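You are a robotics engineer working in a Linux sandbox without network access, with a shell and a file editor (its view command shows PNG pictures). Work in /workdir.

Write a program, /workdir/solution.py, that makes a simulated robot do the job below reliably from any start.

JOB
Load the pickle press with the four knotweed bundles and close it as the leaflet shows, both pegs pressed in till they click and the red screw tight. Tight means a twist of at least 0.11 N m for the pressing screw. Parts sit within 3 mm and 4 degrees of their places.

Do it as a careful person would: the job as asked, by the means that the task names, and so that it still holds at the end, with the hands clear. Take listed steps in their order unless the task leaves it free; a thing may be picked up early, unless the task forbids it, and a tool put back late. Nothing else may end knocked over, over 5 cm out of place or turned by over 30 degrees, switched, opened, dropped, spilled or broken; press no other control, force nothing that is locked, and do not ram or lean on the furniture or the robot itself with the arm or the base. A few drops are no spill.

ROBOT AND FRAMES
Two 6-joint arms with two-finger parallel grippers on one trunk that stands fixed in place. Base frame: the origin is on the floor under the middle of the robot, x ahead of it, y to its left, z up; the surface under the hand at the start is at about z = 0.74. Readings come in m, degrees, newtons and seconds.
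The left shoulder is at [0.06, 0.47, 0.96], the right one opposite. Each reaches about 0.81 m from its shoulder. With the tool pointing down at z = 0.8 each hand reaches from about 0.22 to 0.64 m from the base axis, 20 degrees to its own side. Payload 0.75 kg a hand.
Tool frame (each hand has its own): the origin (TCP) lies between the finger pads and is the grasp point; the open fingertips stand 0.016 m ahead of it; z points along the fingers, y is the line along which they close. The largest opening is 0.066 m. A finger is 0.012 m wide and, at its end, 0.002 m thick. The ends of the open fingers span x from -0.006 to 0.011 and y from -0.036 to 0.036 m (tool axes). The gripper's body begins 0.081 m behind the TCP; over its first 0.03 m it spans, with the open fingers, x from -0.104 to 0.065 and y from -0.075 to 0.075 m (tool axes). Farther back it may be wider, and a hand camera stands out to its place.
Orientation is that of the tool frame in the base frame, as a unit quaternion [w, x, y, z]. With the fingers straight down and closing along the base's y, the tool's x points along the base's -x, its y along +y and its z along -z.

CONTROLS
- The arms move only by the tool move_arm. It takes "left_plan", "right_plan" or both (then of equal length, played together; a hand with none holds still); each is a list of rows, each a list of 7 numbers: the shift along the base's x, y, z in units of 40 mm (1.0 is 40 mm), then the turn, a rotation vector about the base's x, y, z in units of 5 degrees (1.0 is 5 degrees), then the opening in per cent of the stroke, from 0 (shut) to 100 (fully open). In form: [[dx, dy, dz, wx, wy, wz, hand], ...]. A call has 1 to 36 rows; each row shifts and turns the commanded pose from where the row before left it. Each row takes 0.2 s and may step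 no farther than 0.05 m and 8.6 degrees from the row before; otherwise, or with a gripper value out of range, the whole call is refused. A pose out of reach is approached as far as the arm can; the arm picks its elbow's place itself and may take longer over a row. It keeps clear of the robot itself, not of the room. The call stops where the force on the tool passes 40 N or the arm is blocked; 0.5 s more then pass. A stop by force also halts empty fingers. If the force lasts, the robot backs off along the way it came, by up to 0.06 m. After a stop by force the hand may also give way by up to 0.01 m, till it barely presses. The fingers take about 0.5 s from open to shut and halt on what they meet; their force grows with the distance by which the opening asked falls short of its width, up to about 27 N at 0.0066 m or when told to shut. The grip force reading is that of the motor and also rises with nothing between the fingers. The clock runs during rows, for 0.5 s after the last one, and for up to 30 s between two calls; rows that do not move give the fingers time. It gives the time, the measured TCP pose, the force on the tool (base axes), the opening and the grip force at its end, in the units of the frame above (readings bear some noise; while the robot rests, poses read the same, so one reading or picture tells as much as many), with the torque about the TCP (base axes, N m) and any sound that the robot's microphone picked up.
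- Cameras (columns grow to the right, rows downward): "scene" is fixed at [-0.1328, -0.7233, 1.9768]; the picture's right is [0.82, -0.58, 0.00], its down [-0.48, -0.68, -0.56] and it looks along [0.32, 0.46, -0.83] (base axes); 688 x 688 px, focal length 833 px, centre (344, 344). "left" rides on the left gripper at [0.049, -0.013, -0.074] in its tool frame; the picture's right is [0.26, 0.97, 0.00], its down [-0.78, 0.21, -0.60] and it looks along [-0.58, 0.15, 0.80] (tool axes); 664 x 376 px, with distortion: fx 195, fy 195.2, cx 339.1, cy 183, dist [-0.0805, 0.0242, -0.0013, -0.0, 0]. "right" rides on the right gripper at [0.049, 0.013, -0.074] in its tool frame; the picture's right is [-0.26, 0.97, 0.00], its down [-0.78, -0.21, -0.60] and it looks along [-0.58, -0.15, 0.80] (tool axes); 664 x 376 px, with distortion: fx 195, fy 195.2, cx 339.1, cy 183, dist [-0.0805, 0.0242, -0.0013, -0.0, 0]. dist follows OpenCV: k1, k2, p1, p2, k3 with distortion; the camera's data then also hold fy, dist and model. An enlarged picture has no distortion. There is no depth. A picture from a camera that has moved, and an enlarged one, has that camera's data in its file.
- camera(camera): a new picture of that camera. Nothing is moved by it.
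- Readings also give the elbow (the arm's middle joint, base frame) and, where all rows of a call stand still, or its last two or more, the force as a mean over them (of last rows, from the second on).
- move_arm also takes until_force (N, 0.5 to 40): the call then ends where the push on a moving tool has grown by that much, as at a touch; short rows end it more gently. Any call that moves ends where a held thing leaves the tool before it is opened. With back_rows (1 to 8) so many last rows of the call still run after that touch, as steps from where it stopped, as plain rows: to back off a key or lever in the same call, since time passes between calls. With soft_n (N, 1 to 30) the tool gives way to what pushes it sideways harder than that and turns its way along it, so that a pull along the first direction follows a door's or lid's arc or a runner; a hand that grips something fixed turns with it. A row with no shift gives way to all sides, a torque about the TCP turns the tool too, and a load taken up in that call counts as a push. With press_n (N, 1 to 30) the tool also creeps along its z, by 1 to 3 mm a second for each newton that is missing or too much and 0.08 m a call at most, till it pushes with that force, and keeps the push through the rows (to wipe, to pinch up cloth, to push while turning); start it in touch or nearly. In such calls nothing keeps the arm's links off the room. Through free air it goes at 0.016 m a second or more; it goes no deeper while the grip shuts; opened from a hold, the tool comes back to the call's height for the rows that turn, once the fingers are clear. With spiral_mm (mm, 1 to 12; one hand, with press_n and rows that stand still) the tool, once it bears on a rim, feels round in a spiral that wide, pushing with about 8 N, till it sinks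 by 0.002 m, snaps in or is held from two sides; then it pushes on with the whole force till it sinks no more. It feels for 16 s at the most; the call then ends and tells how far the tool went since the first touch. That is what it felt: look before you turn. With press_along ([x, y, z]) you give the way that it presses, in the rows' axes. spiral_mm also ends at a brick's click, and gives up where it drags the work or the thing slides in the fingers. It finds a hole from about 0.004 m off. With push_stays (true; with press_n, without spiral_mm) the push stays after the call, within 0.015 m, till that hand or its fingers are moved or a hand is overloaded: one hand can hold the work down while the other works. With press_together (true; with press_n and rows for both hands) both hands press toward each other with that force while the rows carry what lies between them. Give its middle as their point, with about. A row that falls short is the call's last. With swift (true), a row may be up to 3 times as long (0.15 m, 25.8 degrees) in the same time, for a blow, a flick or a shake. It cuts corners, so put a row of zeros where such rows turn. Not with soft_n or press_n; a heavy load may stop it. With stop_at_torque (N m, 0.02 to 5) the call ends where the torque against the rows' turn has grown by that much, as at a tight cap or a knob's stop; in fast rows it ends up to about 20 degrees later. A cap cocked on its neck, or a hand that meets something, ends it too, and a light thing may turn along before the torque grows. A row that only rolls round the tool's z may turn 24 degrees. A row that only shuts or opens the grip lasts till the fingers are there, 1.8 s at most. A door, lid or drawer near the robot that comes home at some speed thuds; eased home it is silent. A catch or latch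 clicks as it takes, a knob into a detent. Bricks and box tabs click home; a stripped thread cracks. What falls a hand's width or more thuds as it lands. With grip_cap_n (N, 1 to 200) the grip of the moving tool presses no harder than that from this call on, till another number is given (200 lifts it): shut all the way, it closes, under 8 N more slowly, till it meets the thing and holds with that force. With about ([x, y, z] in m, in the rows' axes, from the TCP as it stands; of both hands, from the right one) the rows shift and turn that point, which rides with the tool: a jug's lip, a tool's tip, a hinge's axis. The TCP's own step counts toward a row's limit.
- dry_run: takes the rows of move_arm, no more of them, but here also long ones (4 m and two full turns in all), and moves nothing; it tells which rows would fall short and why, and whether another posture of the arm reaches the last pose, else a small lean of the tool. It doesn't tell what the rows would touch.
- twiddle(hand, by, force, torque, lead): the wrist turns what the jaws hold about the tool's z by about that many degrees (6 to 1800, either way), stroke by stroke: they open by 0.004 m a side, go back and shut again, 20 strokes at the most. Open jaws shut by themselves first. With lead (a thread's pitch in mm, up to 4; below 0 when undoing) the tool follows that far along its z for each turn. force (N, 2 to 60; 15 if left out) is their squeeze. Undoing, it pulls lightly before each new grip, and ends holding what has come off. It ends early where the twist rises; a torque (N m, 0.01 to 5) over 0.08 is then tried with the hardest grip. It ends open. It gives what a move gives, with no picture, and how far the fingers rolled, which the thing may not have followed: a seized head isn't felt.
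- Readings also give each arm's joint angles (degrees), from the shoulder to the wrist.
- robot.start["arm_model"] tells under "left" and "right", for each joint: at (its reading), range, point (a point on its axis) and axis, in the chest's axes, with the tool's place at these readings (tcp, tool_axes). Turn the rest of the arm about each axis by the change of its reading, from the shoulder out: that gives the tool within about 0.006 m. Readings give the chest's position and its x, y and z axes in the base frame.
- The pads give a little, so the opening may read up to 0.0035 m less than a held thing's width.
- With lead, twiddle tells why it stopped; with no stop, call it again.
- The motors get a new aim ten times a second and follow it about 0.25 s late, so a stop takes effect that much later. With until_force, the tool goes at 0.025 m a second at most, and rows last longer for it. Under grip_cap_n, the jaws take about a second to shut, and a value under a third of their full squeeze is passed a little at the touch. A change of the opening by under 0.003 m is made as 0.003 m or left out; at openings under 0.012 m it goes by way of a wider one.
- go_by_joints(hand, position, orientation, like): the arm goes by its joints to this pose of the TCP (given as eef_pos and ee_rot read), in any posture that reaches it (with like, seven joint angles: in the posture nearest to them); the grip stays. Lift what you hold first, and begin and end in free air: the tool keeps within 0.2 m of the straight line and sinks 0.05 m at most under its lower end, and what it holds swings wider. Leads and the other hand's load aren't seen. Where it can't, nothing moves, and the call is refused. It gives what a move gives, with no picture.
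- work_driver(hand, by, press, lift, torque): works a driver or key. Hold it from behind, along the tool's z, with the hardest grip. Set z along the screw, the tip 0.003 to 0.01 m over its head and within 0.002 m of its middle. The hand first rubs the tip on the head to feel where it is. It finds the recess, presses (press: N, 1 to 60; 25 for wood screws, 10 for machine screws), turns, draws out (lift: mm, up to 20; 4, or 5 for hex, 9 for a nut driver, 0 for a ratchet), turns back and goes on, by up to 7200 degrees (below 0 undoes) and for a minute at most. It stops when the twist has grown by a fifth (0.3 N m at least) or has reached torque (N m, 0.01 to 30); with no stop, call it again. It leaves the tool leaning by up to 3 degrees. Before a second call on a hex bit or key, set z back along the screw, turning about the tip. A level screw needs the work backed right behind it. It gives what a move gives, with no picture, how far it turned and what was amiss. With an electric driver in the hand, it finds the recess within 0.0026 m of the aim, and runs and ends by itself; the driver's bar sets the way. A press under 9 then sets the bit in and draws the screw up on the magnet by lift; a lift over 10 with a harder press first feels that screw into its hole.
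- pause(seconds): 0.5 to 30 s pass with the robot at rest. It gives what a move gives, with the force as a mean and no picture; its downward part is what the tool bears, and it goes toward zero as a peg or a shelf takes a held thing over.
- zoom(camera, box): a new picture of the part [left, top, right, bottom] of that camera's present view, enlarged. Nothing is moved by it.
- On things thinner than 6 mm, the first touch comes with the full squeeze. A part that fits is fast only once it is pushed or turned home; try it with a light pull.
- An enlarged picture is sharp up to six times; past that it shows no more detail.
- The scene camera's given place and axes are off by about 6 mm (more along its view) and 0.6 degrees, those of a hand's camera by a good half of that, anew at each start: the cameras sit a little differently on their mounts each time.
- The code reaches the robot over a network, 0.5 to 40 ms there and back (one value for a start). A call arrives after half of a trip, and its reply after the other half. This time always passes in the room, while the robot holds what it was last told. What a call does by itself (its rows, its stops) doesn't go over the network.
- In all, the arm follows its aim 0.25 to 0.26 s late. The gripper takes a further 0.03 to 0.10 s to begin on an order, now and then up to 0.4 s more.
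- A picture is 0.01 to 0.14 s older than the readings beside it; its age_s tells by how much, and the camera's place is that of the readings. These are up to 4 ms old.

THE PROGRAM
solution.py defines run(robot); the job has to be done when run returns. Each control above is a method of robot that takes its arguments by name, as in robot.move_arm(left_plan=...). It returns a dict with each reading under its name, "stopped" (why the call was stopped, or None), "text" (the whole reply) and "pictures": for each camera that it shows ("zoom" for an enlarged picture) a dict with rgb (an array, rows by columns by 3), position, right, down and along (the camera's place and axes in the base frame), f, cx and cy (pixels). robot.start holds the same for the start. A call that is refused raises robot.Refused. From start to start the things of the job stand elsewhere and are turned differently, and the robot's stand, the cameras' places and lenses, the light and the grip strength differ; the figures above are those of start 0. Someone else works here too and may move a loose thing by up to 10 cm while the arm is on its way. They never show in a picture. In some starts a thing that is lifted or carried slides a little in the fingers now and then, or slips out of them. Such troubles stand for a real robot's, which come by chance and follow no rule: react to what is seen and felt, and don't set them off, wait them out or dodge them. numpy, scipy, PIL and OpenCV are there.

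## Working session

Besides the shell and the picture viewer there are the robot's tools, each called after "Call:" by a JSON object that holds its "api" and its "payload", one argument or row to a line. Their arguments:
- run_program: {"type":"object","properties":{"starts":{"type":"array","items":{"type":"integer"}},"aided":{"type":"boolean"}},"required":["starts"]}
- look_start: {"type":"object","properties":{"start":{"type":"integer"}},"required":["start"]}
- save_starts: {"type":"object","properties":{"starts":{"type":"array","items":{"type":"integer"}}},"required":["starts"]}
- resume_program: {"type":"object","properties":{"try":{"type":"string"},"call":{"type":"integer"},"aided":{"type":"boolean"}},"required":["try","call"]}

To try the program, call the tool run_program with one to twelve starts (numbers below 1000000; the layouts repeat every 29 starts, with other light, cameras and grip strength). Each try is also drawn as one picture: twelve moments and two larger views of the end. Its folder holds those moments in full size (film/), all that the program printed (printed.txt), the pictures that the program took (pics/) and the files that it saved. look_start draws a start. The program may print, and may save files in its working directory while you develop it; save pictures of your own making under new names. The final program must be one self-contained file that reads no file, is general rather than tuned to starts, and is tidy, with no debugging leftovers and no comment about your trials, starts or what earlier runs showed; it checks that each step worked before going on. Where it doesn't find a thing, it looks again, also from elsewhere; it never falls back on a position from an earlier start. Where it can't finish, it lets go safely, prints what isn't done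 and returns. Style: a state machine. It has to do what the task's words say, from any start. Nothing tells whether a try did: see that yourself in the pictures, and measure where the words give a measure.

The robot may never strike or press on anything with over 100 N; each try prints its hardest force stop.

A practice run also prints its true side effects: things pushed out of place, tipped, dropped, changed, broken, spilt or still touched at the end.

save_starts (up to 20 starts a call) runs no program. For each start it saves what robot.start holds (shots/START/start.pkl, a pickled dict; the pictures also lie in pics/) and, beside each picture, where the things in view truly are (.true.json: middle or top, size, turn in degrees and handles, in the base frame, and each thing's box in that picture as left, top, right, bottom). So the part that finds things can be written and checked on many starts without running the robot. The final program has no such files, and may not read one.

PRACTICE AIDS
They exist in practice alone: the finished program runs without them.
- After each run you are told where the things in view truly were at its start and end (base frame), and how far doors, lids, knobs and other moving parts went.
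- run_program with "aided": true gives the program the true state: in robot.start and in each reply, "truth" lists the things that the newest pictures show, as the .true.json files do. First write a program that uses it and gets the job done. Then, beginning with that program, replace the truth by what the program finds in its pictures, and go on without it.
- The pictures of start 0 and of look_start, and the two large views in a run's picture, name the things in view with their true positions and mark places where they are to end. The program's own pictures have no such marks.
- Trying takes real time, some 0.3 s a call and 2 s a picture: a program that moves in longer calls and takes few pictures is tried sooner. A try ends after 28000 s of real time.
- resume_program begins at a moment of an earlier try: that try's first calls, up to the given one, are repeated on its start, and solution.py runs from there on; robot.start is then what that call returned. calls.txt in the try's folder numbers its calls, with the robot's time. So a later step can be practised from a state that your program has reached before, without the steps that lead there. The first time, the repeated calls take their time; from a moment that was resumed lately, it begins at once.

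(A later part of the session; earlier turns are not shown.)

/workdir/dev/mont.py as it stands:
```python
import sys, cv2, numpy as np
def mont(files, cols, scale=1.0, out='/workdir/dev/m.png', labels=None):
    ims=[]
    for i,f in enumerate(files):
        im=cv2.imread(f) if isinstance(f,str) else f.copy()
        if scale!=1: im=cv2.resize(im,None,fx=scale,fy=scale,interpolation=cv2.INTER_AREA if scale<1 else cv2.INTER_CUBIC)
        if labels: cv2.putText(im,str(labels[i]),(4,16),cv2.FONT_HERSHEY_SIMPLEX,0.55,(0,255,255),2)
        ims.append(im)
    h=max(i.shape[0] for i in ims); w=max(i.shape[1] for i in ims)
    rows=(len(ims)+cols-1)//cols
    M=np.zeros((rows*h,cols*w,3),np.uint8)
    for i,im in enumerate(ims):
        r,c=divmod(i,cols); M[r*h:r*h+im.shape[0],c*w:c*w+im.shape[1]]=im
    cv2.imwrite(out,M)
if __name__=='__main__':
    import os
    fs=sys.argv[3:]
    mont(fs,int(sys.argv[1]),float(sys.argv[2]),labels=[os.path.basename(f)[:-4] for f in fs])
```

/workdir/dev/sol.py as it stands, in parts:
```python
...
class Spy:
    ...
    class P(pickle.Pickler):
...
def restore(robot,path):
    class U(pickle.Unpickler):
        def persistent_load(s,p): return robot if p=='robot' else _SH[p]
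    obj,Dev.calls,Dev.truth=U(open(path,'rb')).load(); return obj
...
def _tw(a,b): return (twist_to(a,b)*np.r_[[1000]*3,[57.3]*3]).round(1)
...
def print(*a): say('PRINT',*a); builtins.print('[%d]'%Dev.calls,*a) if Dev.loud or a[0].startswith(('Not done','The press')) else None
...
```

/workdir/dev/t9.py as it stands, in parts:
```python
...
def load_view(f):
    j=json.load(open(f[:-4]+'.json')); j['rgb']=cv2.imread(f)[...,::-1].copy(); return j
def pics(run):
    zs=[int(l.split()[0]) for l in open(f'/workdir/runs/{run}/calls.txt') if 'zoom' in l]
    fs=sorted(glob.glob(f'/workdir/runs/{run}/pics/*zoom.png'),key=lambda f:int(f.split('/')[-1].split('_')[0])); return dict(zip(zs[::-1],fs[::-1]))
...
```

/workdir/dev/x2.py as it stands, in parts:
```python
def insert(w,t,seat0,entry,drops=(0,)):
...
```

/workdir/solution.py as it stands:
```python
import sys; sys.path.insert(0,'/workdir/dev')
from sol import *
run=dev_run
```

```bash
cd /workdir; cat dev/hook.py dev/build.py dev/brief.sh; ls runs/043*; ls dev
```

```text
"""development logging: wraps robot and some methods; exec'd in the solution's namespace"""
import os, time, pickle, builtins
np.set_printoptions(precision=2,suppress=True,linewidth=170)
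class Dev:
    truth={}; keys=set(); n=0; calls=0; clock=0; log=None; keep=True; t0=time.time()
def say(*a):
    if Dev.log is None: Dev.log=open('dev.txt','w')
    builtins.print('[%d %.0f]'%(Dev.calls,Dev.clock),*a,file=Dev.log,flush=True)
KIND={'pickle press tub':TUB,'drain grid':GRID,'pressing plate':PLATE,'pickle press lid':LID,'knotweed bundle':BUNDLE,'locking peg':PEG,'pressing screw':SCREW,'knotweed bundle board':BUNDLE_BOARD,'pickle press board':PRESS_BOARD,'pickle press leaflet':LEAFLET}
def truth_pose(t):
    sh=KIND[t['name']]; R=spin(UP,t['yaw'])
    if t['tilt']>45 and sh is not BUNDLE: R=R@spin(X,t['tilt'])
    T=moved(R,np.array(t['centre']))
    if sh is BUNDLE or (sh is PEG and t['tilt']>45): return T
    if sh is PEG: return T@shift(z=8)
    if sh is SCREW: return T@shift(z=15.5)
    return T@shift(z=-t['size'][2]*500)
def versus(shape,at):
    shape=TUB if shape is LIDDED_TUB else shape
    c=[truth_pose(t) for t in Dev.truth.get(shape,[])]
    if not c: return ''
    T=min(c,key=lambda T:norm(T[:3,3]-at[:3,3])); p=at@shift(z=-8) if shape is PEG and T[2,2]>.99 and at[2,2]<.5 else at
    return 'err %s yaw %.1f'%(((p[:3,3]-T[:3,3])*1000).round(1),(yaw_of(at)-yaw_of(T)+90)%180-90)
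class Spy:
    def __init__(s,r): s.r=r; s.start=r.start; s.Refused=r.Refused; s.take(r.start)
    def take(s,r):
        Dev.clock=r.get('clock',Dev.clock); new={}
        for t in r.get('truth') or []:
            if t['name'] in KIND: new.setdefault(KIND[t['name']],[]).append(t)
        for k,v in new.items():
            old=[o for o in Dev.truth.get(k,[]) if all(norm(np.subtract(o['centre'],t['centre']))>.015 for t in v)]
            Dev.truth[k]=(v+old)[:{BUNDLE:4,PEG:2}.get(k,1)]
        if r.get('stopped'): say('STOP',r['stopped'])
        if 'out of reach' in r.get('text',''): say('REACH',[l for l in r['text'].split('\n') if 'out of reach' in l][0][-150:])
        for k in r:
            if k not in Dev.keys and not any(x in k for x in ('times','allow','mean force','stopped in')): Dev.keys.add(k); Dev.calls and say('KEY',k,str(r[k])[:200])
        for l in r.get('text','').split('\n'):
            if any(x in l.lower() for x in ('sound','click','thud','crack','micro','hear')): say('SOUND',l[:200])
        return r
    def __getattr__(s,n):
        def f(**k):
            r=getattr(s.r,n)(**k); Dev.calls+=1; return s.take(r)
        return f
def snap(view,items,tag):
    im=view.rgb[...,::-1].copy()
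    im[(view.hidden>0)&((np.add.outer(np.arange(im.shape[0]),np.arange(im.shape[1]))%12)==0)]=(160,60,0)
    for sh,T,col in items:
        P,n,hole=view.outline(sh,T,4)
        for x,y in np.round(view.pixels(P)).astype(int): im[y:y+2,x:x+1]=col
    os.makedirs('v',exist_ok=True); cv2.imwrite('v/%04d_%s.jpg'%(Dev.calls,tag.replace(' ','_')),im,[1,88])
def wrap_method(cls,name,after):
    old=getattr(cls,name)
    def new(self,*a,**k):
        r=old(self,*a,**k); after(self,r,*a,**k); return r
    setattr(cls,name,new)
def _m(self,fit,camera,thing,expected,prior,span,swing,*a,**k):
    Dev.lastfit,Dev.lastexp=fit,expected
    if fit is None: return say(' measure',camera.name,thing.name,'not in view')
    say(' measure %s %s span %.0f/%.0f match %.2f shown %.2f surp %.1f'%(camera.name,thing.name,span*1000,swing,fit.match,fit.shown,fit.surprise),(fit.twist*np.r_[[1000]*3,[57.3]*3]).round(1),versus(thing.shape,fit.pose))
    if Dev.keep and not thing.known: snap(fit.view,[(thing.shape,expected,(0,200,255)),(thing.shape,fit.pose,(0,0,255))],camera.name+'_'+thing.name)
wrap_method(Eyes,'measure',_m)
wrap_method(Eyes,'confirm',lambda s,r,cam,t,at: say('confirm',t.name,r,at[:3,3].round(3)))
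wrap_method(Eyes,'candidates',lambda s,r,*a: say('cands',np.array([x[0] for x in r[:8]]),'t %.0f'%(time.time()-Dev.t0)))
wrap_method(Hand,'calibrate',lambda s,r: say('calib',s.name,r,(twist_to(s.rated_mount,s.mount)*np.r_[[1000]*3,[57.3]*3]).round(2)))
_SH={n:v for n,v in list(globals().items()) if isinstance(v,Shape)}
def checkpoint(obj,tag):
    class P(pickle.Pickler):
        def persistent_id(s,o):
            if isinstance(o,Spy): return 'robot'
            if isinstance(o,Shape): return [n for n,v in _SH.items() if v is o][0]
    with open('ck_%s_%d.pkl'%(tag,Dev.calls),'wb') as f: P(f).dump((obj,Dev.calls,Dev.truth))
def restore(robot,path):
    class U(pickle.Unpickler):
        def persistent_load(s,p): return robot if p=='robot' else _SH[p]
    obj,Dev.calls,Dev.truth=U(open(path,'rb')).load(); return obj
def rel(tub,t):
    T=inverse(tub.pose)@t.pose
    return '%s yaw %.1f tilt %.1f'%((T[:3,3]*1000).round(1),(yaw_of(T)+90)%180-90,angle_between(T[:3,2],UP))
def _tw(a,b): return (twist_to(a,b)*np.r_[[1000]*3,[57.3]*3]).round(1)
wrap_method(Arm,'grip',lambda s,r,o: say('grip',s.side,'%.1f -> %.1f'%(o*1000,r*1000),s.reply[s.side+'_grasp_force']))
wrap_method(Worker,'line',lambda s,r,h,t: say('line',h.name,h.pose[:3,3].round(4)*1000,'lag',(h.arm.lag()*1000).round(1),'F',h.arm.force,'w %.1f'%(h.arm.width*1000)))
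wrap_method(Worker,'settle',lambda s,r,h,*a,**k: say('settle',h.name,'lag',(h.arm.lag()*1000).round(1),'trim',h.arm.trim.round(1)))
wrap_method(Worker,'travel',lambda s,r,h,t: say('travel',h.name,t[:3,3].round(3),'q',h.arm.posture.round(),'bias',_tw(np.eye(4),h.local)))
wrap_method(Worker,'take',lambda s,r,p,t: say('TOOK',t.name,p.hand.name,'yaw lean roll',p.grasp.yaw,p.grasp.lean,p.grasp.roll,'cost %.1f'%p.cost))
wrap_method(Worker,'see_load',lambda s,r,c,h: say('inhand',c.name,r,_tw(inverse(h.grasp.tool),h.load.local)))
def photo(w,name,at,r=.12,tag='photo'):
    cam=w.scene if name=='scene' else [h for h in w.hands if h.name==name][0]
    b=cam.box_around(at+block(1000*r,1000*r,500*r))
    if b is not None: snap(cam.view(b),[],tag)
def all_things():
    return [Thing(n,s) for n,s in [('leaflet',LEAFLET),('bboard',BUNDLE_BOARD),('pboard',PRESS_BOARD),('tub',TUB),('lid',LID),('grid',GRID),('plate',PLATE),('screw',SCREW)]+[('bundle%d'%i,BUNDLE) for i in range(4)]+[('peg%d'%i,PEG) for i in range(2)]]

def _pp(self,r,h,t,p):
    f=self.lastfit; say(' pinpoint %s match %.2f surp %.1f'%(r,f.match,f.surprise),(f.twist*np.r_[[1000]*3,[57.3]*3]).round(1))
    if Dev.keep: snap(f.view,[(t.shape,f.pose,(0,0,255))],'pin')
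wrap_method(Eyes,'pinpoint',_pp)

def _obs(self,r,cam,t):
    if Dev.keep and Dev.lastfit is not None: snap(Dev.lastfit.view,[(t.shape,Dev.lastexp,(0,200,255)),(t.shape,t.pose,(0,0,255))],cam.name+'_'+t.name+('' if r else '_BAD'))
wrap_method(Eyes,'observe',_obs)
wrap_method(Eyes,'_displaced',lambda s,r,v,t: say('  displaced?',_tw(t.pose,r[0])))
def true_rel(job,t):
    """truth of the nearest such thing in the true tub's frame"""
    if not Dev.truth.get(TUB) or not Dev.truth.get(t.shape): return ''
    tub=truth_pose(Dev.truth[TUB][0]); tub=tub if tub[:3,0]@job.tub.pose[:3,0]>0 else tub@spin(UP,180)
    me=job.in_tub(t); c=min(Dev.truth[t.shape],key=lambda x:norm((inverse(tub)@truth_pose(x))[:3,3]-me[:3,3])); T=inverse(tub)@truth_pose(c)
    return 'TRUE %s yaw %.0f tilt %s'%((T[:3,3]*1000).round(1),(yaw_of(T)+90)%180-90,c['tilt'])
wrap_method(PressJob,'sight',lambda s,r,h,*a: say('SIGHT',h.load.name,rel(s.tub,h.load),true_rel(s,h.load)))
wrap_method(PressJob,'post_watcher',lambda s,r,h,t: say('WATCHER',r and r.name))
wrap_method(PressJob,'efforts',lambda s,r,sites: say('EFFORTS',r[0].round(1),r.min().round(1),sites[r.argmin()][:2,3].round(3),yaw_of(sites[r.argmin()]).round(),'now',sites[0][:2,3].round(3),yaw_of(sites[0]).round(),len(r)))
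wrap_method(PressJob,'stand_in_hole',lambda s,r,t,*a: say('STANDS',r,t.name,rel(s.tub,t),true_rel(s,t)))
wrap_method(PressJob,'push_till_click',lambda s,r,*a: say('CLICK',r))
wrap_method(Arm,'twist',lambda s,r,*a: say('TWIST',r,s.posture.round(),'M',s.moment,'F',s.force))
wrap_method(Arm,'feel',lambda s,r,*a: say('FEEL',s.trouble))
wrap_method(Worker,'lower',lambda s,r,*a,**k: say('lowered %.1f'%r))
wrap_method(Planner,'direct',lambda s,r,*a: say('direct %.1f'%r.cost))
wrap_method(Planner,'relay',lambda s,r,*a: say('relay %.1f'%r.cost))
_review=PressJob.review
def _rv(s,t,*a):
    try: _review(s,t,*a)
    finally: say('REVIEW',t.name,rel(s.tub,t),true_rel(s,t))
PressJob.review=_rv
import builtins,traceback
def print(*a): say('PRINT',*a); builtins.print('[%d]'%Dev.calls,*a) if Dev.loud or a[0].startswith(('Not done','The press')) else None
Dev.loud=False; Dev.lastfit=None
def _logged(job,state,f):
    def g():
        say('STATE',state.name,'t %.0f'%(time.time()-Dev.t0))
        hs=job.handlers; job.handlers=None; checkpoint((job,state),state.name); job.handlers=hs
        if state is Dev.until: raise SystemExit
        return f()
    return g
Dev.until=None
def dev_run(robot,until=None,ck=None):
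    robot=Spy(robot); Dev.until=until; first=State.SURVEY
    job=PressJob(robot) if ck is None else None
    if ck: job,first=restore(robot,ck); job.handlers={k:getattr(job,v) for k,v in _HANDLERS.items()}
    job.handlers={k:_logged(job,k,f) for k,f in job.handlers.items()}
    if ck: job.handlers[State.SURVEY]=lambda: first
    try: job.run()
    except SystemExit: pass
    except Exception: say('CRASH',traceback.format_exc()); builtins.print(traceback.format_exc()[-600:])
    say('END t %.0f'%(time.time()-Dev.t0))
_HANDLERS=dict(zip(State,'survey place_tub fit_grid fit_bundle fit_plate fit_lid fit_peg fit_screw tighten clear'.split()))
import glob,sys
src=''.join(open(f).read() for f in sorted(glob.glob('/workdir/src/?_*.py')))
if 'final' in sys.argv: open('/workdir/solution.py','w').write(src)
else:
    open('/workdir/dev/sol.py','w').write(src+'\n\n'+open('/workdir/dev/hook.py').read())
    exp=[a for a in sys.argv[1:] if a.endswith('.py')]
    open('/workdir/solution.py','w').write("import sys; sys.path.insert(0,'/workdir/dev')\nfrom sol import *\n"+(open(exp[0]).read() if exp else 'run=dev_run\n'))
#!/bin/bash
# brief.sh RUN [pattern]
grep -E "${2:-STATE|PRINT|STOP|REACH|CRASH|REVIEW|STANDS|CLICK|EFFORTS|TOOK|END}" /workdir/runs/$1/dev.txt | sed 's/Trying to [^:]*: //' | cut -c1-${3:-150}
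runs/043_start1:
calls.txt
ck_GRID_54.pkl
ck_SURVEY_0.pkl
ck_TUB_30.pkl
dev.txt
film
film.png
pics
printed.txt
solution.py
v

runs/043_start4:
calls.txt
ck_BUNDLES_134.pkl
ck_BUNDLES_191.pkl
ck_BUNDLES_255.pkl
ck_BUNDLES_282.pkl
ck_BUNDLES_312.pkl
ck_BUNDLES_359.pkl
ck_GRID_63.pkl
ck_SURVEY_0.pkl
ck_TUB_36.pkl
dev.txt
film
film.png
pics
printed.txt
solution.py
v
__pycache__
base.py
brief.sh
build.py
e_009_start15.pkl
e_009_start18.pkl
e_009_start4.pkl
edata.py
emodel.py
eng0.py
fingerfit.py
hook.py
lag.py
lib0.py
m.png
m1.png
mont.py
plot.py
rect.py
shapefit.py
shapefit2.py
sol.py
src_v1
t1.py
t10.py
t11.py
t12.py
t13.py
t14.py
t15.py
t16.py
t17.py
t2.py
t3.py
t4.py
t5.py
t6.py
t7.py
t8.py
t9.py
truths.py
x1.py
x2.py
x3.py
x4.py
x5.py
x6.py
x7.py
x8.py
```

```bash
cd /workdir; ls runs/043_start4/v | grep tub | tr '\n' ' ' | cut -c1-1500; echo; grep -E "measure|SIGHT|WATCHER|REVIEW|lowered|TOOK" runs/043_start4/dev.txt | sed -n '20,75p' | cut -c1-150
```

```text
0019_scene_tub.jpg 0039_left_tub.jpg 0043_left_tub.jpg 0047_left_tub.jpg 0050_left_tub.jpg 0052_left_tub.jpg 0055_left_tub.jpg 0063_left_tub.jpg 0078_right_tub.jpg 0080_left_tub.jpg 0084_right_tub.jpg 0085_left_tub.jpg 0089_right_tub.jpg 0090_left_tub.jpg 0096_right_tub.jpg 0097_left_tub.jpg 0101_right_tub.jpg 0102_left_tub.jpg 0109_right_tub.jpg 0110_left_tub.jpg 0117_right_tub.jpg 0118_left_tub.jpg 0133_left_tub.jpg 0150_right_tub.jpg 0152_left_tub.jpg 0156_right_tub.jpg 0157_left_tub.jpg 0163_right_tub.jpg 0164_left_tub.jpg 0168_right_tub.jpg 0169_left_tub.jpg 0175_right_tub.jpg 0176_left_tub.jpg 0182_right_tub.jpg 0183_left_tub.jpg 0194_right_tub.jpg 0196_left_tub.jpg 0200_right_tub.jpg 0201_left_tub.jpg 0205_right_tub.jpg 0206_left_tub.jpg 0210_right_tub.jpg 0211_left_tub.jpg 0215_right_tub.jpg 0216_left_tub.jpg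 0223_right_tub.jpg 0224_left_tub.jpg 0231_right_tub.jpg 0232_left_tub.jpg 0236_right_tub.jpg 0237_left_tub.jpg 0252_left_tub.jpg 0254_right_tub.jpg 0272_right_tub.jpg 0274_left_tub.jpg 0278_right_tub.jpg 0279_left_tub.jpg 0285_right_tub.jpg 0287_left_tub.jpg 0290_right_tub.jpg 0291_left_tub.jpg 0295_right_tub.jpg 0296_left_tub.jpg 0309_left_tub.jpg 0311_right_tub.jpg 0331_right_tub.jpg 0333_left_tub.jpg 0337_right_tub.jpg 0338_left_tub.jpg 0342_right_tub.jpg 0343_left_tub.jpg 0356_left_tub.jpg 0358_right_tub.jpg 

[35 12]  measure scene peg span 10/15 match 0.25 shown 1.00 surp 0.2 [-4.  -5.1  0.1  0.   0.   6.5] err [-131.4 -150.1   -7.9] yaw -23.1
[36 12]  measure scene peg span 10/15 match 0.85 shown 1.00 surp 0.4 [-2.9 -0.6 -1.1  0.1 -0.   1.4] err [10.1 12.4 -1.1] yaw -89.1
[39 50]  measure left tub span 49/11 match 0.99 shown 0.83 surp 1.0 [-5.4 -6.4 -0.9  0.4 -1.  -2.5] err [ 0.4 -2.3 -0.9] yaw -1.7
[43 57]  measure left tub span 5/2 match 0.90 shown 0.61 surp 1.2 [-0.7 -1.8 -0.4 -0.3 -0.2 -0.2] err [ 1.4 -2.2 -0.4] yaw 0.3
[47 63]  measure left tub span 3/1 match 0.87 shown 0.47 surp 1.3 [-0.5 -0.8 -0.1  0.  -0.1 -0.2] err [ 1.6 -1.3 -0.1] yaw 0.4
[50 66]  measure left tub span 3/5 match 0.82 shown 0.24 surp 1.7 [ 1.2  1.   0.9  1.   0.7 -0. ] err [1.6 3.  0.7] yaw 0.5
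[50 66] TOOK tub left yaw lean roll 180 0 0 cost 0.4
[52 69]  measure left tub span 3/2 match 0.99 shown 0.22 surp 0.6 [ 0.2  0.   0.1 -0.1 -0.2 -0.1] err [ 3.   0.8 -0.3] yaw 0.8
[55 73]  measure left tub span 3/2 match 0.99 shown 0.23 surp 0.5 [ 0.3 -0.1 -0.3 -0.2 -0.1 -0.1] err [ 3.7  1.2 -0.2] yaw 0.7
[59 80] lowered 0.4
[63 86]  measure left tub span 13/12 match 0.91 shown 0.94 surp 0.9 [-2.3 -1.4 -1.6 -0.4  0.9 -0.1] err [ 0.9  0.2 -0.8] yaw 0.7
[66 92]  measure left grid span 15/3 match 0.97 shown 0.86 surp 0.9 [ 2.9  1.7  1.3 -0.1  0.4 -0.1] err [3.2 1.4 1.3] yaw 0.4
[70 97]  measure left grid span 3/1 match 0.97 shown 0.78 surp 0.3 [ 0.2 -0.  -0.  -0.1  0.1 -0.1] err [ 0.9 -0.2 -0. ] yaw 0.3
[73 101]  measure left grid span 3/1 match 0.97 shown 0.74 surp 0.4 [ 0.  -0.2 -0.1 -0.   0.1 -0.1] err [ 0.8 -0.5 -0. ] yaw 0.3
[76 104]  measure left grid span 3/5 match 0.97 shown 0.71 surp 1.0 [ 0.1 -0.8  0.3  0.1 -1.  -0. ] err [ 0.7  0.7 -0.3] yaw 0.1
[76 104] TOOK grid left yaw lean roll -90 9 0 cost 0.5
[78 107]  measure right tub span 50/11 match 0.99 shown 1.00 surp 1.3 [ 4.1  4.4  0.9 -0.4 -3.5  2.6] err [5.4 4.7 1.2] yaw 3.4
[78 107] WATCHER right
[80 113]  measure left tub span 13/3 match 0.93 shown 0.63 surp 0.9 [-0.7 -1.1 -0.7  0.5 -0.4 -0.2] err [-0.8  0.4 -0.4] yaw 0.7
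[84 120]  measure right tub span 7/1 match 0.96 shown 0.61 surp 0.3 [ 0.2  0.1 -0.3 -0.  -0.   0.1] err [ 0.2  1.5 -0. ] yaw 0.8
[85 120]  measure left tub span 8/2 match 0.94 shown 0.24 surp 0.5 [-0.9  0.1 -0.3  0.2 -0.1  0.2] err [-0.9  1.5 -0. ] yaw 0.9
[86 120]  measure right grid span 7/2 match 0.97 shown 0.83 surp 4.0 [ 1.3  0.6 -6.8  1.6  0.1  0.3] err [0.3 2.7 0.5] yaw 0.9
[87 120]  measure left grid span 3/1 match 0.78 shown 0.71 surp 3.1 [ 0.1 -0.8 -1.5 -0.7 -0.   0. ] err [-0.8 -0.1  3.1] yaw 0.9
[87 120] SIGHT grid [-1.3 -0.2 77.9] yaw 0.1 tilt 0.9 TRUE [ 0.2 -1.  74. ] yaw 0 tilt 2
[89 123]  measure right tub span 6/1 match 0.99 shown 0.60 surp 0.9 [-0.6 -0.9  1.4 -0.2 -0.   0. ] err [-0.1  0.4  1.7] yaw 0.7
[90 123]  measure left tub span 3/1 match 1.00 shown 0.16 surp 1.8 [-0.6 -0.4 -2.1  0.2 -0.1  0.1] err [-0.1  0.8 -1.7] yaw 0.8
[91 123]  measure right grid span 6/1 match 0.97 shown 0.83 surp 1.5 [ 1.2  1.7 -2.4  0.3  0.   0. ] err [0.2 1.  1.7] yaw -0.1
[92 123]  measure left grid span 3/1 match 0.80 shown 0.71 surp 1.6 [-0.  -0.5 -0.7 -0.4 -0.1 -0. ] err [-0.9 -1.2  3.2] yaw -0.2
[92 123] SIGHT grid [-1.4 -1.3 73.5] yaw 0.1 tilt 0.1 TRUE [ 1.4 -1.8 70. ] yaw 1 tilt 1
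[96 130]  measure right tub span 5/1 match 0.99 shown 0.70 surp 0.9 [-0.5 -1.1  1.7 -0.1 -0.  -0. ] err [-0.1  0.2  1.9] yaw 0.7
[97 130]  measure left tub span 3/1 match 0.95 shown 0.31 surp 1.3 [-0.2 -0.2 -1.4  0.3 -0.   0. ] err [ 0.1  1.1 -1.1] yaw 0.7
[98 130]  measure right grid span 6/1 match 0.95 shown 0.84 surp 0.6 [ 0.5  0.5 -0.8 -0.1  0.  -0. ] err [ 0.2 -0.2  3.8] yaw 0.5
[99 130]  measure left grid span 3/1 match 0.80 shown 0.71 surp 0.9 [-0.1 -0.3 -0.3 -0.2 -0.1 -0.1] err [-0.3 -0.9  4.2] yaw 0.4
[99 130] SIGHT grid [-1.2 -0.9 72.2] yaw -0.3 tilt 0.3 TRUE [ 1.2 -0.8 68. ] yaw 0 tilt 1
[101 132]  measure right tub span 5/1 match 0.99 shown 0.61 surp 0.9 [-0.5 -1.   1.6 -0.2 -0.  -0. ] err [-0.2  0.3  1.8] yaw 0.7
[102 132]  measure left tub span 3/1 match 0.93 shown 0.21 surp 1.3 [-0.4 -0.1 -1.6  0.1  0.   0.1] err [-0.   1.2 -1.4] yaw 0.8
[103 132]  measure right grid span 6/1 match 0.96 shown 0.84 surp 1.0 [ 0.6  1.2 -1.6  0.2  0.1 -0. ] err [ 0.4 -0.2  2.7] yaw 0.4
[104 132]  measure left grid span 3/1 match 0.80 shown 0.71 surp 0.6 [-0.2 -0.1 -0.3 -0.1 -0.  -0.1] err [-0.4 -1.4  3.9] yaw 0.4
[104 132] SIGHT grid [-1.7 -0.8 72.4] yaw -0.3 tilt 0.2 TRUE [ 1.2 -0.8 69. ] yaw 0 tilt 1
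[109 141]  measure right tub span 5/1 match 0.99 shown 0.61 surp 0.9 [-0.6 -1.   1.6 -0.1 -0.  -0. ] err [-0.2  0.4  1.8] yaw 0.7
[110 141]  measure left tub span 3/1 match 1.00 shown 0.16 surp 1.0 [-0.2  0.  -1.2  0.1  0.   0. ] err [ 0.2  1.4 -0.9] yaw 0.7
[111 141]  measure right grid span 6/1 match 0.97 shown 0.83 surp 1.3 [ 1.   1.9 -2.   0.3  0.  -0.1] err [0.6 1.5 1.9] yaw 0.8
[112 141]  measure left grid span 3/1 match 0.80 shown 0.71 surp 0.4 [-0.  -0.1  0.2 -0.1  0.1 -0. ] err [-0.4 -0.5  4. ] yaw 0.8
[112 141] SIGHT grid [-1.7 -1.8 72.6] yaw 0.1 tilt 0.1 TRUE [ 0.4 -2.  69. ] yaw 0 tilt 1
[117 150]  measure right tub span 5/1 match 0.97 shown 0.71 surp 1.1 [-0.6 -1.1  1.9 -0.1 -0.   0. ] err [-0.2  0.3  2.1] yaw 0.7
[118 150]  measure left tub span 3/1 match 0.94 shown 0.30 surp 1.0 [-0.3 -0.1 -0.9  0.1 -0.1  0. ] err [-0.   1.3 -0.7] yaw 0.7
[119 150]  measure right grid span 6/1 match 0.94 shown 0.84 surp 1.7 [ 0.6 -0.4  0.6 -0.3 -0.2 -0.1] err [ 0.1 -1.5  4.6] yaw 0.5
[120 150]  measure left grid span 3/1 match 0.79 shown 0.71 surp 0.3 [ 0.  -0.1 -0.1 -0.1 -0.  -0. ] err [-0.3 -1.1  4.1] yaw 0.6
[120 150] SIGHT grid [-0.8  0.3 72.9] yaw -0.1 tilt 0.5 TRUE [ 2.   0.4 69. ] yaw 0 tilt 0
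[123 155] lowered 48.2
[124 155]  measure left grid span 3/1 match 0.82 shown 0.71 surp 1.3 [ 0.6  0.   0.8  0.  -0.2  0. ] err [-0.8  0.4  4.1] yaw 0.4
[129 163] lowered 3.5
[133 169]  measure left tub span 3/2 match 0.94 shown 0.66 surp 1.1 [-0.1 -0.3 -0.9  0.2  0.1 -0. ] err [ 0.2  1.1 -0.7] yaw 0.7
[134 169]  measure left grid span 5/3 match 0.96 shown 0.82 surp 1.6 [ 1.   1.8 -0.9  0.3  0.   0.3] err [ 1.   1.5 -0.6] yaw 0.0
[134 169] REVIEW grid [ 1.2 -0.3  3.7] yaw 0.3 tilt 0.2 TRUE [1.  0.2 4. ] yaw 1 tilt 0
[138 194]  measure left bundle span 16/4 match 0.89 shown 1.00 surp 0.9 [ 2.5  2.7 -0.8  0.7 -0.1 -0.3] err [ 1.9  3.3 -1.1] yaw -0.0
```

```bash
cd /workdir/runs/043_start4; python3 ../../dev/mont.py 2 1.2 v/0076_left_grid.jpg v/0120_left_grid.jpg v/0119_right_grid.jpg v/0117_right_tub.jpg; grep -nE "inhand|displaced" dev.txt | sed -n 1,22p | cut -c1-120
```

```text
77:[50 66]   displaced? [ 8.3  6.4 -0.1  0.   0.  -0. ]
78:[50 66] inhand left True [ 1.   0.1 -0.7  1.2  0.1  0. ]
82:[52 69] inhand left True [ 1.1  0.3 -0.7  1.  -0.   0.1]
85:[55 73] inhand left True [ 1.1  0.4 -0.6  0.8 -0.1  0.2]
109:[76 104] inhand left True [-0.1  0.1 -0.7 -1.  -0.  -0.1]
121:[86 120] inhand right True [-0.3  0.8 -0.1 -0.1 -0.1 -0.1]
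123:[87 120]   displaced? [ 0.6 -0.  -4.  -0.  -0.   0. ]
124:[87 120] inhand left True [-0.1  1.2  0.4 -0.5 -0.  -0.2]
130:[91 123] inhand right True [-0.2  1.4  0.7 -0.2 -0.  -0.2]
132:[92 123]   displaced? [ 0.3 -0.1 -2.  -0.   0.   0. ]
133:[92 123] inhand left True [-0.1  1.7  0.9 -0.3  0.1 -0.2]
139:[98 130] inhand right True [-0.1  1.8  1.  -0.3  0.1 -0.2]
141:[99 130]   displaced? [ 0.2 -0.  -1.   0.   0.   0. ]
142:[99 130] inhand left True [-0.1  1.9  1.  -0.4  0.1 -0.2]
148:[103 132] inhand right True [-0.2  2.   1.2 -0.2  0.1 -0.1]
150:[104 132]   displaced? [ 0.  0. -0. -0.  0.  0.]
151:[104 132] inhand left True [-0.3  2.1  1.2 -0.3  0.1 -0.1]
157:[111 141] inhand right True [-0.3  2.1  1.3 -0.1  0.1 -0.1]
159:[112 141]   displaced? [ 0.  0.  0. -0. -0. -0.]
160:[112 141] inhand left True [-0.3  2.2  1.2 -0.2  0.1 -0. ]
166:[119 150] inhand right True [-0.2  2.2  1.2 -0.3  0.2 -0. ]
168:[120 150]   displaced? [-0.  0.  0.  0.  0. -0.]
```

View /workdir/dev/m.png

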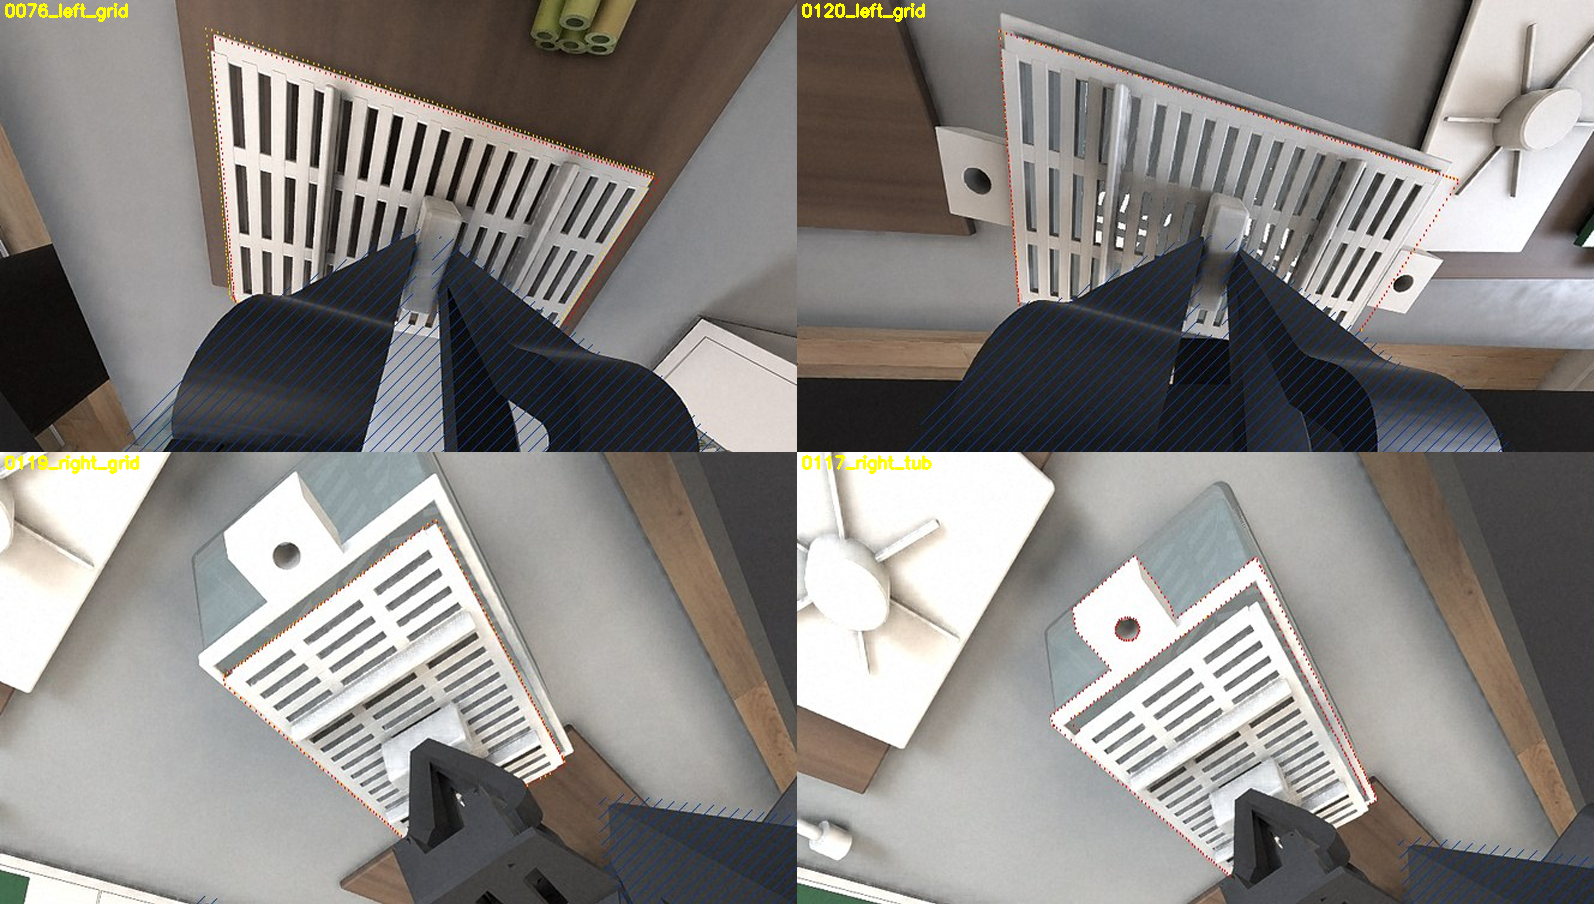

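```bash
cd /workdir/runs/043_start4; ls pics | sed -n '1,6p;60,90p' | tr '\n' ' '; sed -n '72,90p' calls.txt | cut -c1-140; cat ../../dev/t9.py | head -40; sed -n '103,126p' dev.txt | cut -c1-170
```

```text
000_left.json 000_left.png 000_right.json 000_right.png 000_scene.json 000_scene.png 038_zoom.png 039_zoom.json 039_zoom.png 040_zoom.json 040_zoom.png 041_zoom.json 041_zoom.png 045_zoom.json 045_zoom.png 050_zoom.json 050_zoom.png 055_zoom.json 055_zoom.png 059_zoom.json 059_zoom.png 062_zoom.json 062_zoom.png 065_zoom.json 065_zoom.png 075_zoom.json 075_zoom.png 079_zoom.json 079_zoom.png 084_zoom.json 084_zoom.png 088_zoom.json 088_zoom.png 091_zoom.json 091_zoom.png 094_zoom.json 094_zoom.png 72 101.1 s move_arm
73 101.1 s zoom
74 102.4 s move_arm
75 104.1 s move_arm
76 104.2 s zoom
77 107.0 s move_arm
78 107.0 s zoom
79 113.4 s move_arm
80 113.4 s zoom
81 115.8 s move_arm
82 117.8 s move_arm
83 119.9 s move_arm
84 119.9 s zoom
85 120.2 s zoom
86 120.4 s zoom
87 120.6 s zoom
88 122.8 s move_arm
89 122.8 s zoom
90 123.1 s zoom
import sys,glob,json; sys.path.insert(0,'/workdir/dev')
from sol import *
import sol
def load_view(f):
    j=json.load(open(f[:-4]+'.json')); j['rgb']=cv2.imread(f)[...,::-1].copy(); return j
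def pics(run):
    zs=[int(l.split()[0]) for l in open(f'/workdir/runs/{run}/calls.txt') if 'zoom' in l]
    fs=sorted(glob.glob(f'/workdir/runs/{run}/pics/*zoom.png'),key=lambda f:int(f.split('/')[-1].split('_')[0])); return dict(zip(zs[::-1],fs[::-1]))
def hand_view(h,f):
    j=load_view(f); h.read=camera_pose(j)@inverse(h.rated_mount); return View.of(j,h.pose@h.mount)
def draw(v,items,im=None,col=(0,0,255)):
    im=v.rgb[...,::-1].copy() if im is None else im
    for sh,T in items:
        for x,y in np.round(v.pixels(v.outline(sh,T,4)[0])).astype(int): im[y:y+2,x:x+1]=col
    return im
[71 99] settle left lag [ 0.7 -0.1  0.9] trim [-0.5  0.   0.3  1.5 -1.4 -1.5]
[72 101] line left [390.2 263.  774. ] lag [ 1.5 -0.1  0.5] F [ 0.7 -0.1  2.1] w 32.4
[73 101]  measure left grid span 3/1 match 0.97 shown 0.74 surp 0.4 [ 0.  -0.2 -0.1 -0.   0.1 -0.1] err [ 0.8 -0.5 -0. ] yaw 0.3
[74 102] grip left 0.0 -> 10.9 33.0
[75 104] line left [387.9 264.  796.5] lag [ 2.3 -0.8  2.3] F [ 0.   0.1 -4.2] w 10.9
[76 104]  measure left grid span 3/5 match 0.97 shown 0.71 surp 1.0 [ 0.1 -0.8  0.3  0.1 -1.  -0. ] err [ 0.7  0.7 -0.3] yaw 0.1
[76 104] inhand left True [-0.1  0.1 -0.7 -1.  -0.  -0.1]
[76 104] TOOK grid left yaw lean roll -90 9 0 cost 0.5
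[77 107] travel right [ 0.24 -0.09  0.99] q [ 64.  82. 104.   2.  36.  -2.] bias [0. 0. 0. 0. 0. 0.]
[78 107]  measure right tub span 50/11 match 0.99 shown 1.00 surp 1.3 [ 4.1  4.4  0.9 -0.4 -3.5  2.6] err [5.4 4.7 1.2] yaw 3.4
[78 107] WATCHER right
[79 113] travel left [0.28 0.16 0.86] q [-59.  65. 102.  11.  48. 127.] bias [-1.3  3.9  0.  -0.1  0.5  2.7]
[80 113]  measure left tub span 13/3 match 0.93 shown 0.63 surp 0.9 [-0.7 -1.1 -0.7  0.5 -0.4 -0.2] err [-0.8  0.4 -0.4] yaw 0.7
[81 116] travel left [0.3  0.05 0.86] q [-64.  48.  74.  11.  61. 124.] bias [-0.2  5.3  0.2 -0.4  0.8  2.8]
[83 120] settle left lag [ 1.2 -1.7  1.1] trim [ 0.1  1.1  1.3  0.2 -2.6 -0.3]
[84 120]  measure right tub span 7/1 match 0.96 shown 0.61 surp 0.3 [ 0.2  0.1 -0.3 -0.  -0.   0.1] err [ 0.2  1.5 -0. ] yaw 0.8
[85 120]  measure left tub span 8/2 match 0.94 shown 0.24 surp 0.5 [-0.9  0.1 -0.3  0.2 -0.1  0.2] err [-0.9  1.5 -0. ] yaw 0.9
[86 120]  measure right grid span 7/2 match 0.97 shown 0.83 surp 4.0 [ 1.3  0.6 -6.8  1.6  0.1  0.3] err [0.3 2.7 0.5] yaw 0.9
[86 120] inhand right True [-0.3  0.8 -0.1 -0.1 -0.1 -0.1]
[87 120]  measure left grid span 3/1 match 0.78 shown 0.71 surp 3.1 [ 0.1 -0.8 -1.5 -0.7 -0.   0. ] err [-0.8 -0.1  3.1] yaw 0.9
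[87 120]   displaced? [ 0.6 -0.  -4.  -0.  -0.   0. ]
[87 120] inhand left True [-0.1  1.2  0.4 -0.5 -0.  -0.2]
[87 120] SIGHT grid [-1.3 -0.2 77.9] yaw 0.1 tilt 0.9 TRUE [ 0.2 -1.  74. ] yaw 0 tilt 2
[88 123] settle left lag [-0.3 -0.4 -0.5] trim [ 0.1  1.1  1.3  0.2 -2.6 -0.3]
```

```bash
cd /workdir; cat > /tmp/a.py <<'E'
import sys; sys.path.insert(0,'/workdir/dev')
from t9 import *
run='043_start4'; P=pics(run)
print(sorted(P)[:40])
job,_=restore(None,f'/workdir/runs/{run}/ck_BUNDLES_134.pkl')
L,R=job.hands
print('mount',sol._tw(L.rated_mount,L.mount),sol._tw(R.rated_mount,R.mount))
for c in (73,76,80,85,87,118,120):
    j=load_view(P[c]); print(c,j['f'],j['cx'],j['cy'],j['rgb'].shape,j.get('age_s'))
a=[cv2.imread(P[c]) for c in (76,80,118,120)]
cv2.imwrite('dev/m.png',cv2.resize(np.vstack([np.hstack(a[:2]),np.hstack(a[2:])]),None,fx=1.3,fy=1.3,interpolation=cv2.INTER_CUBIC))
E
python3 /tmp/a.py
```

```text
Traceback (most recent call last):
  File "/tmp/a.py", line 4, in <module>
    print(sorted(P)[:40])
    ~~~~~^^^^^^^^^^^^^^^^
  File "/workdir/dev/sol.py", line 2294, in print
    def print(*a): say('PRINT',*a); builtins.print('[%d]'%Dev.calls,*a) if Dev.loud or a[0].startswith(('Not done','The press')) else None
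                                                                                       ^^^^^^^^^^^^^^^
AttributeError: 'list' object has no attribute 'startswith'
```

View /workdir/dev/m.png

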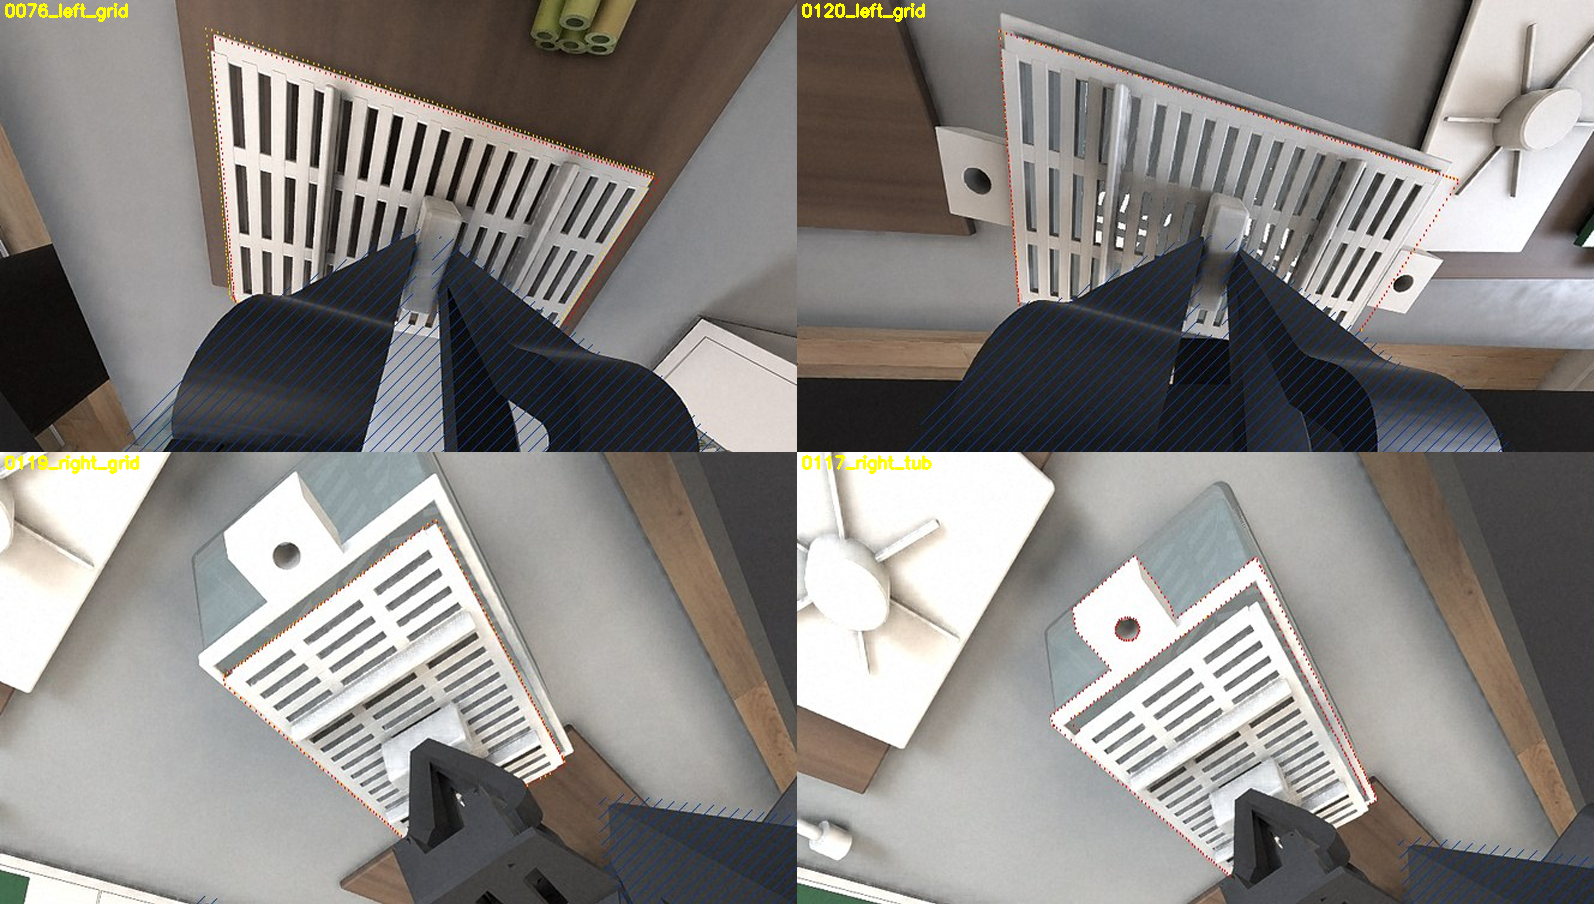

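```bash
cd /workdir; sed -i 's/^import sol$/import sol\nfrom builtins import print/' dev/t9.py; python3 /tmp/a.py
```

```text
[2, 4, 6, 8, 11, 12, 13, 14, 15, 16, 17, 18, 19, 20, 21, 22, 23, 24, 25, 26, 27, 28, 29, 30, 31, 32, 33, 34, 35, 36, 39, 43, 47, 50, 52, 55, 63, 66, 70, 73]
mount [ 4.7 -1.5  3.5  0.3 -0.  -0.4] [ 5.5 -2.5 -2.7 -0.1  0.1  0.2]
73 247.2 330.7 244.2 (377, 664, 3) 0.04
76 213.2 352.2 227.0 (377, 664, 3) 0.021
80 289.8 118.1 289.4 (377, 664, 3) 0.034
85 271.7 338.1 268.5 (377, 664, 3) 0.019
87 221.2 348.3 229.4 (377, 664, 3) 0.02
118 273.8 342.0 270.6 (377, 664, 3) 0.035
120 225.1 345.1 231.3 (377, 664, 3) 0.046
```

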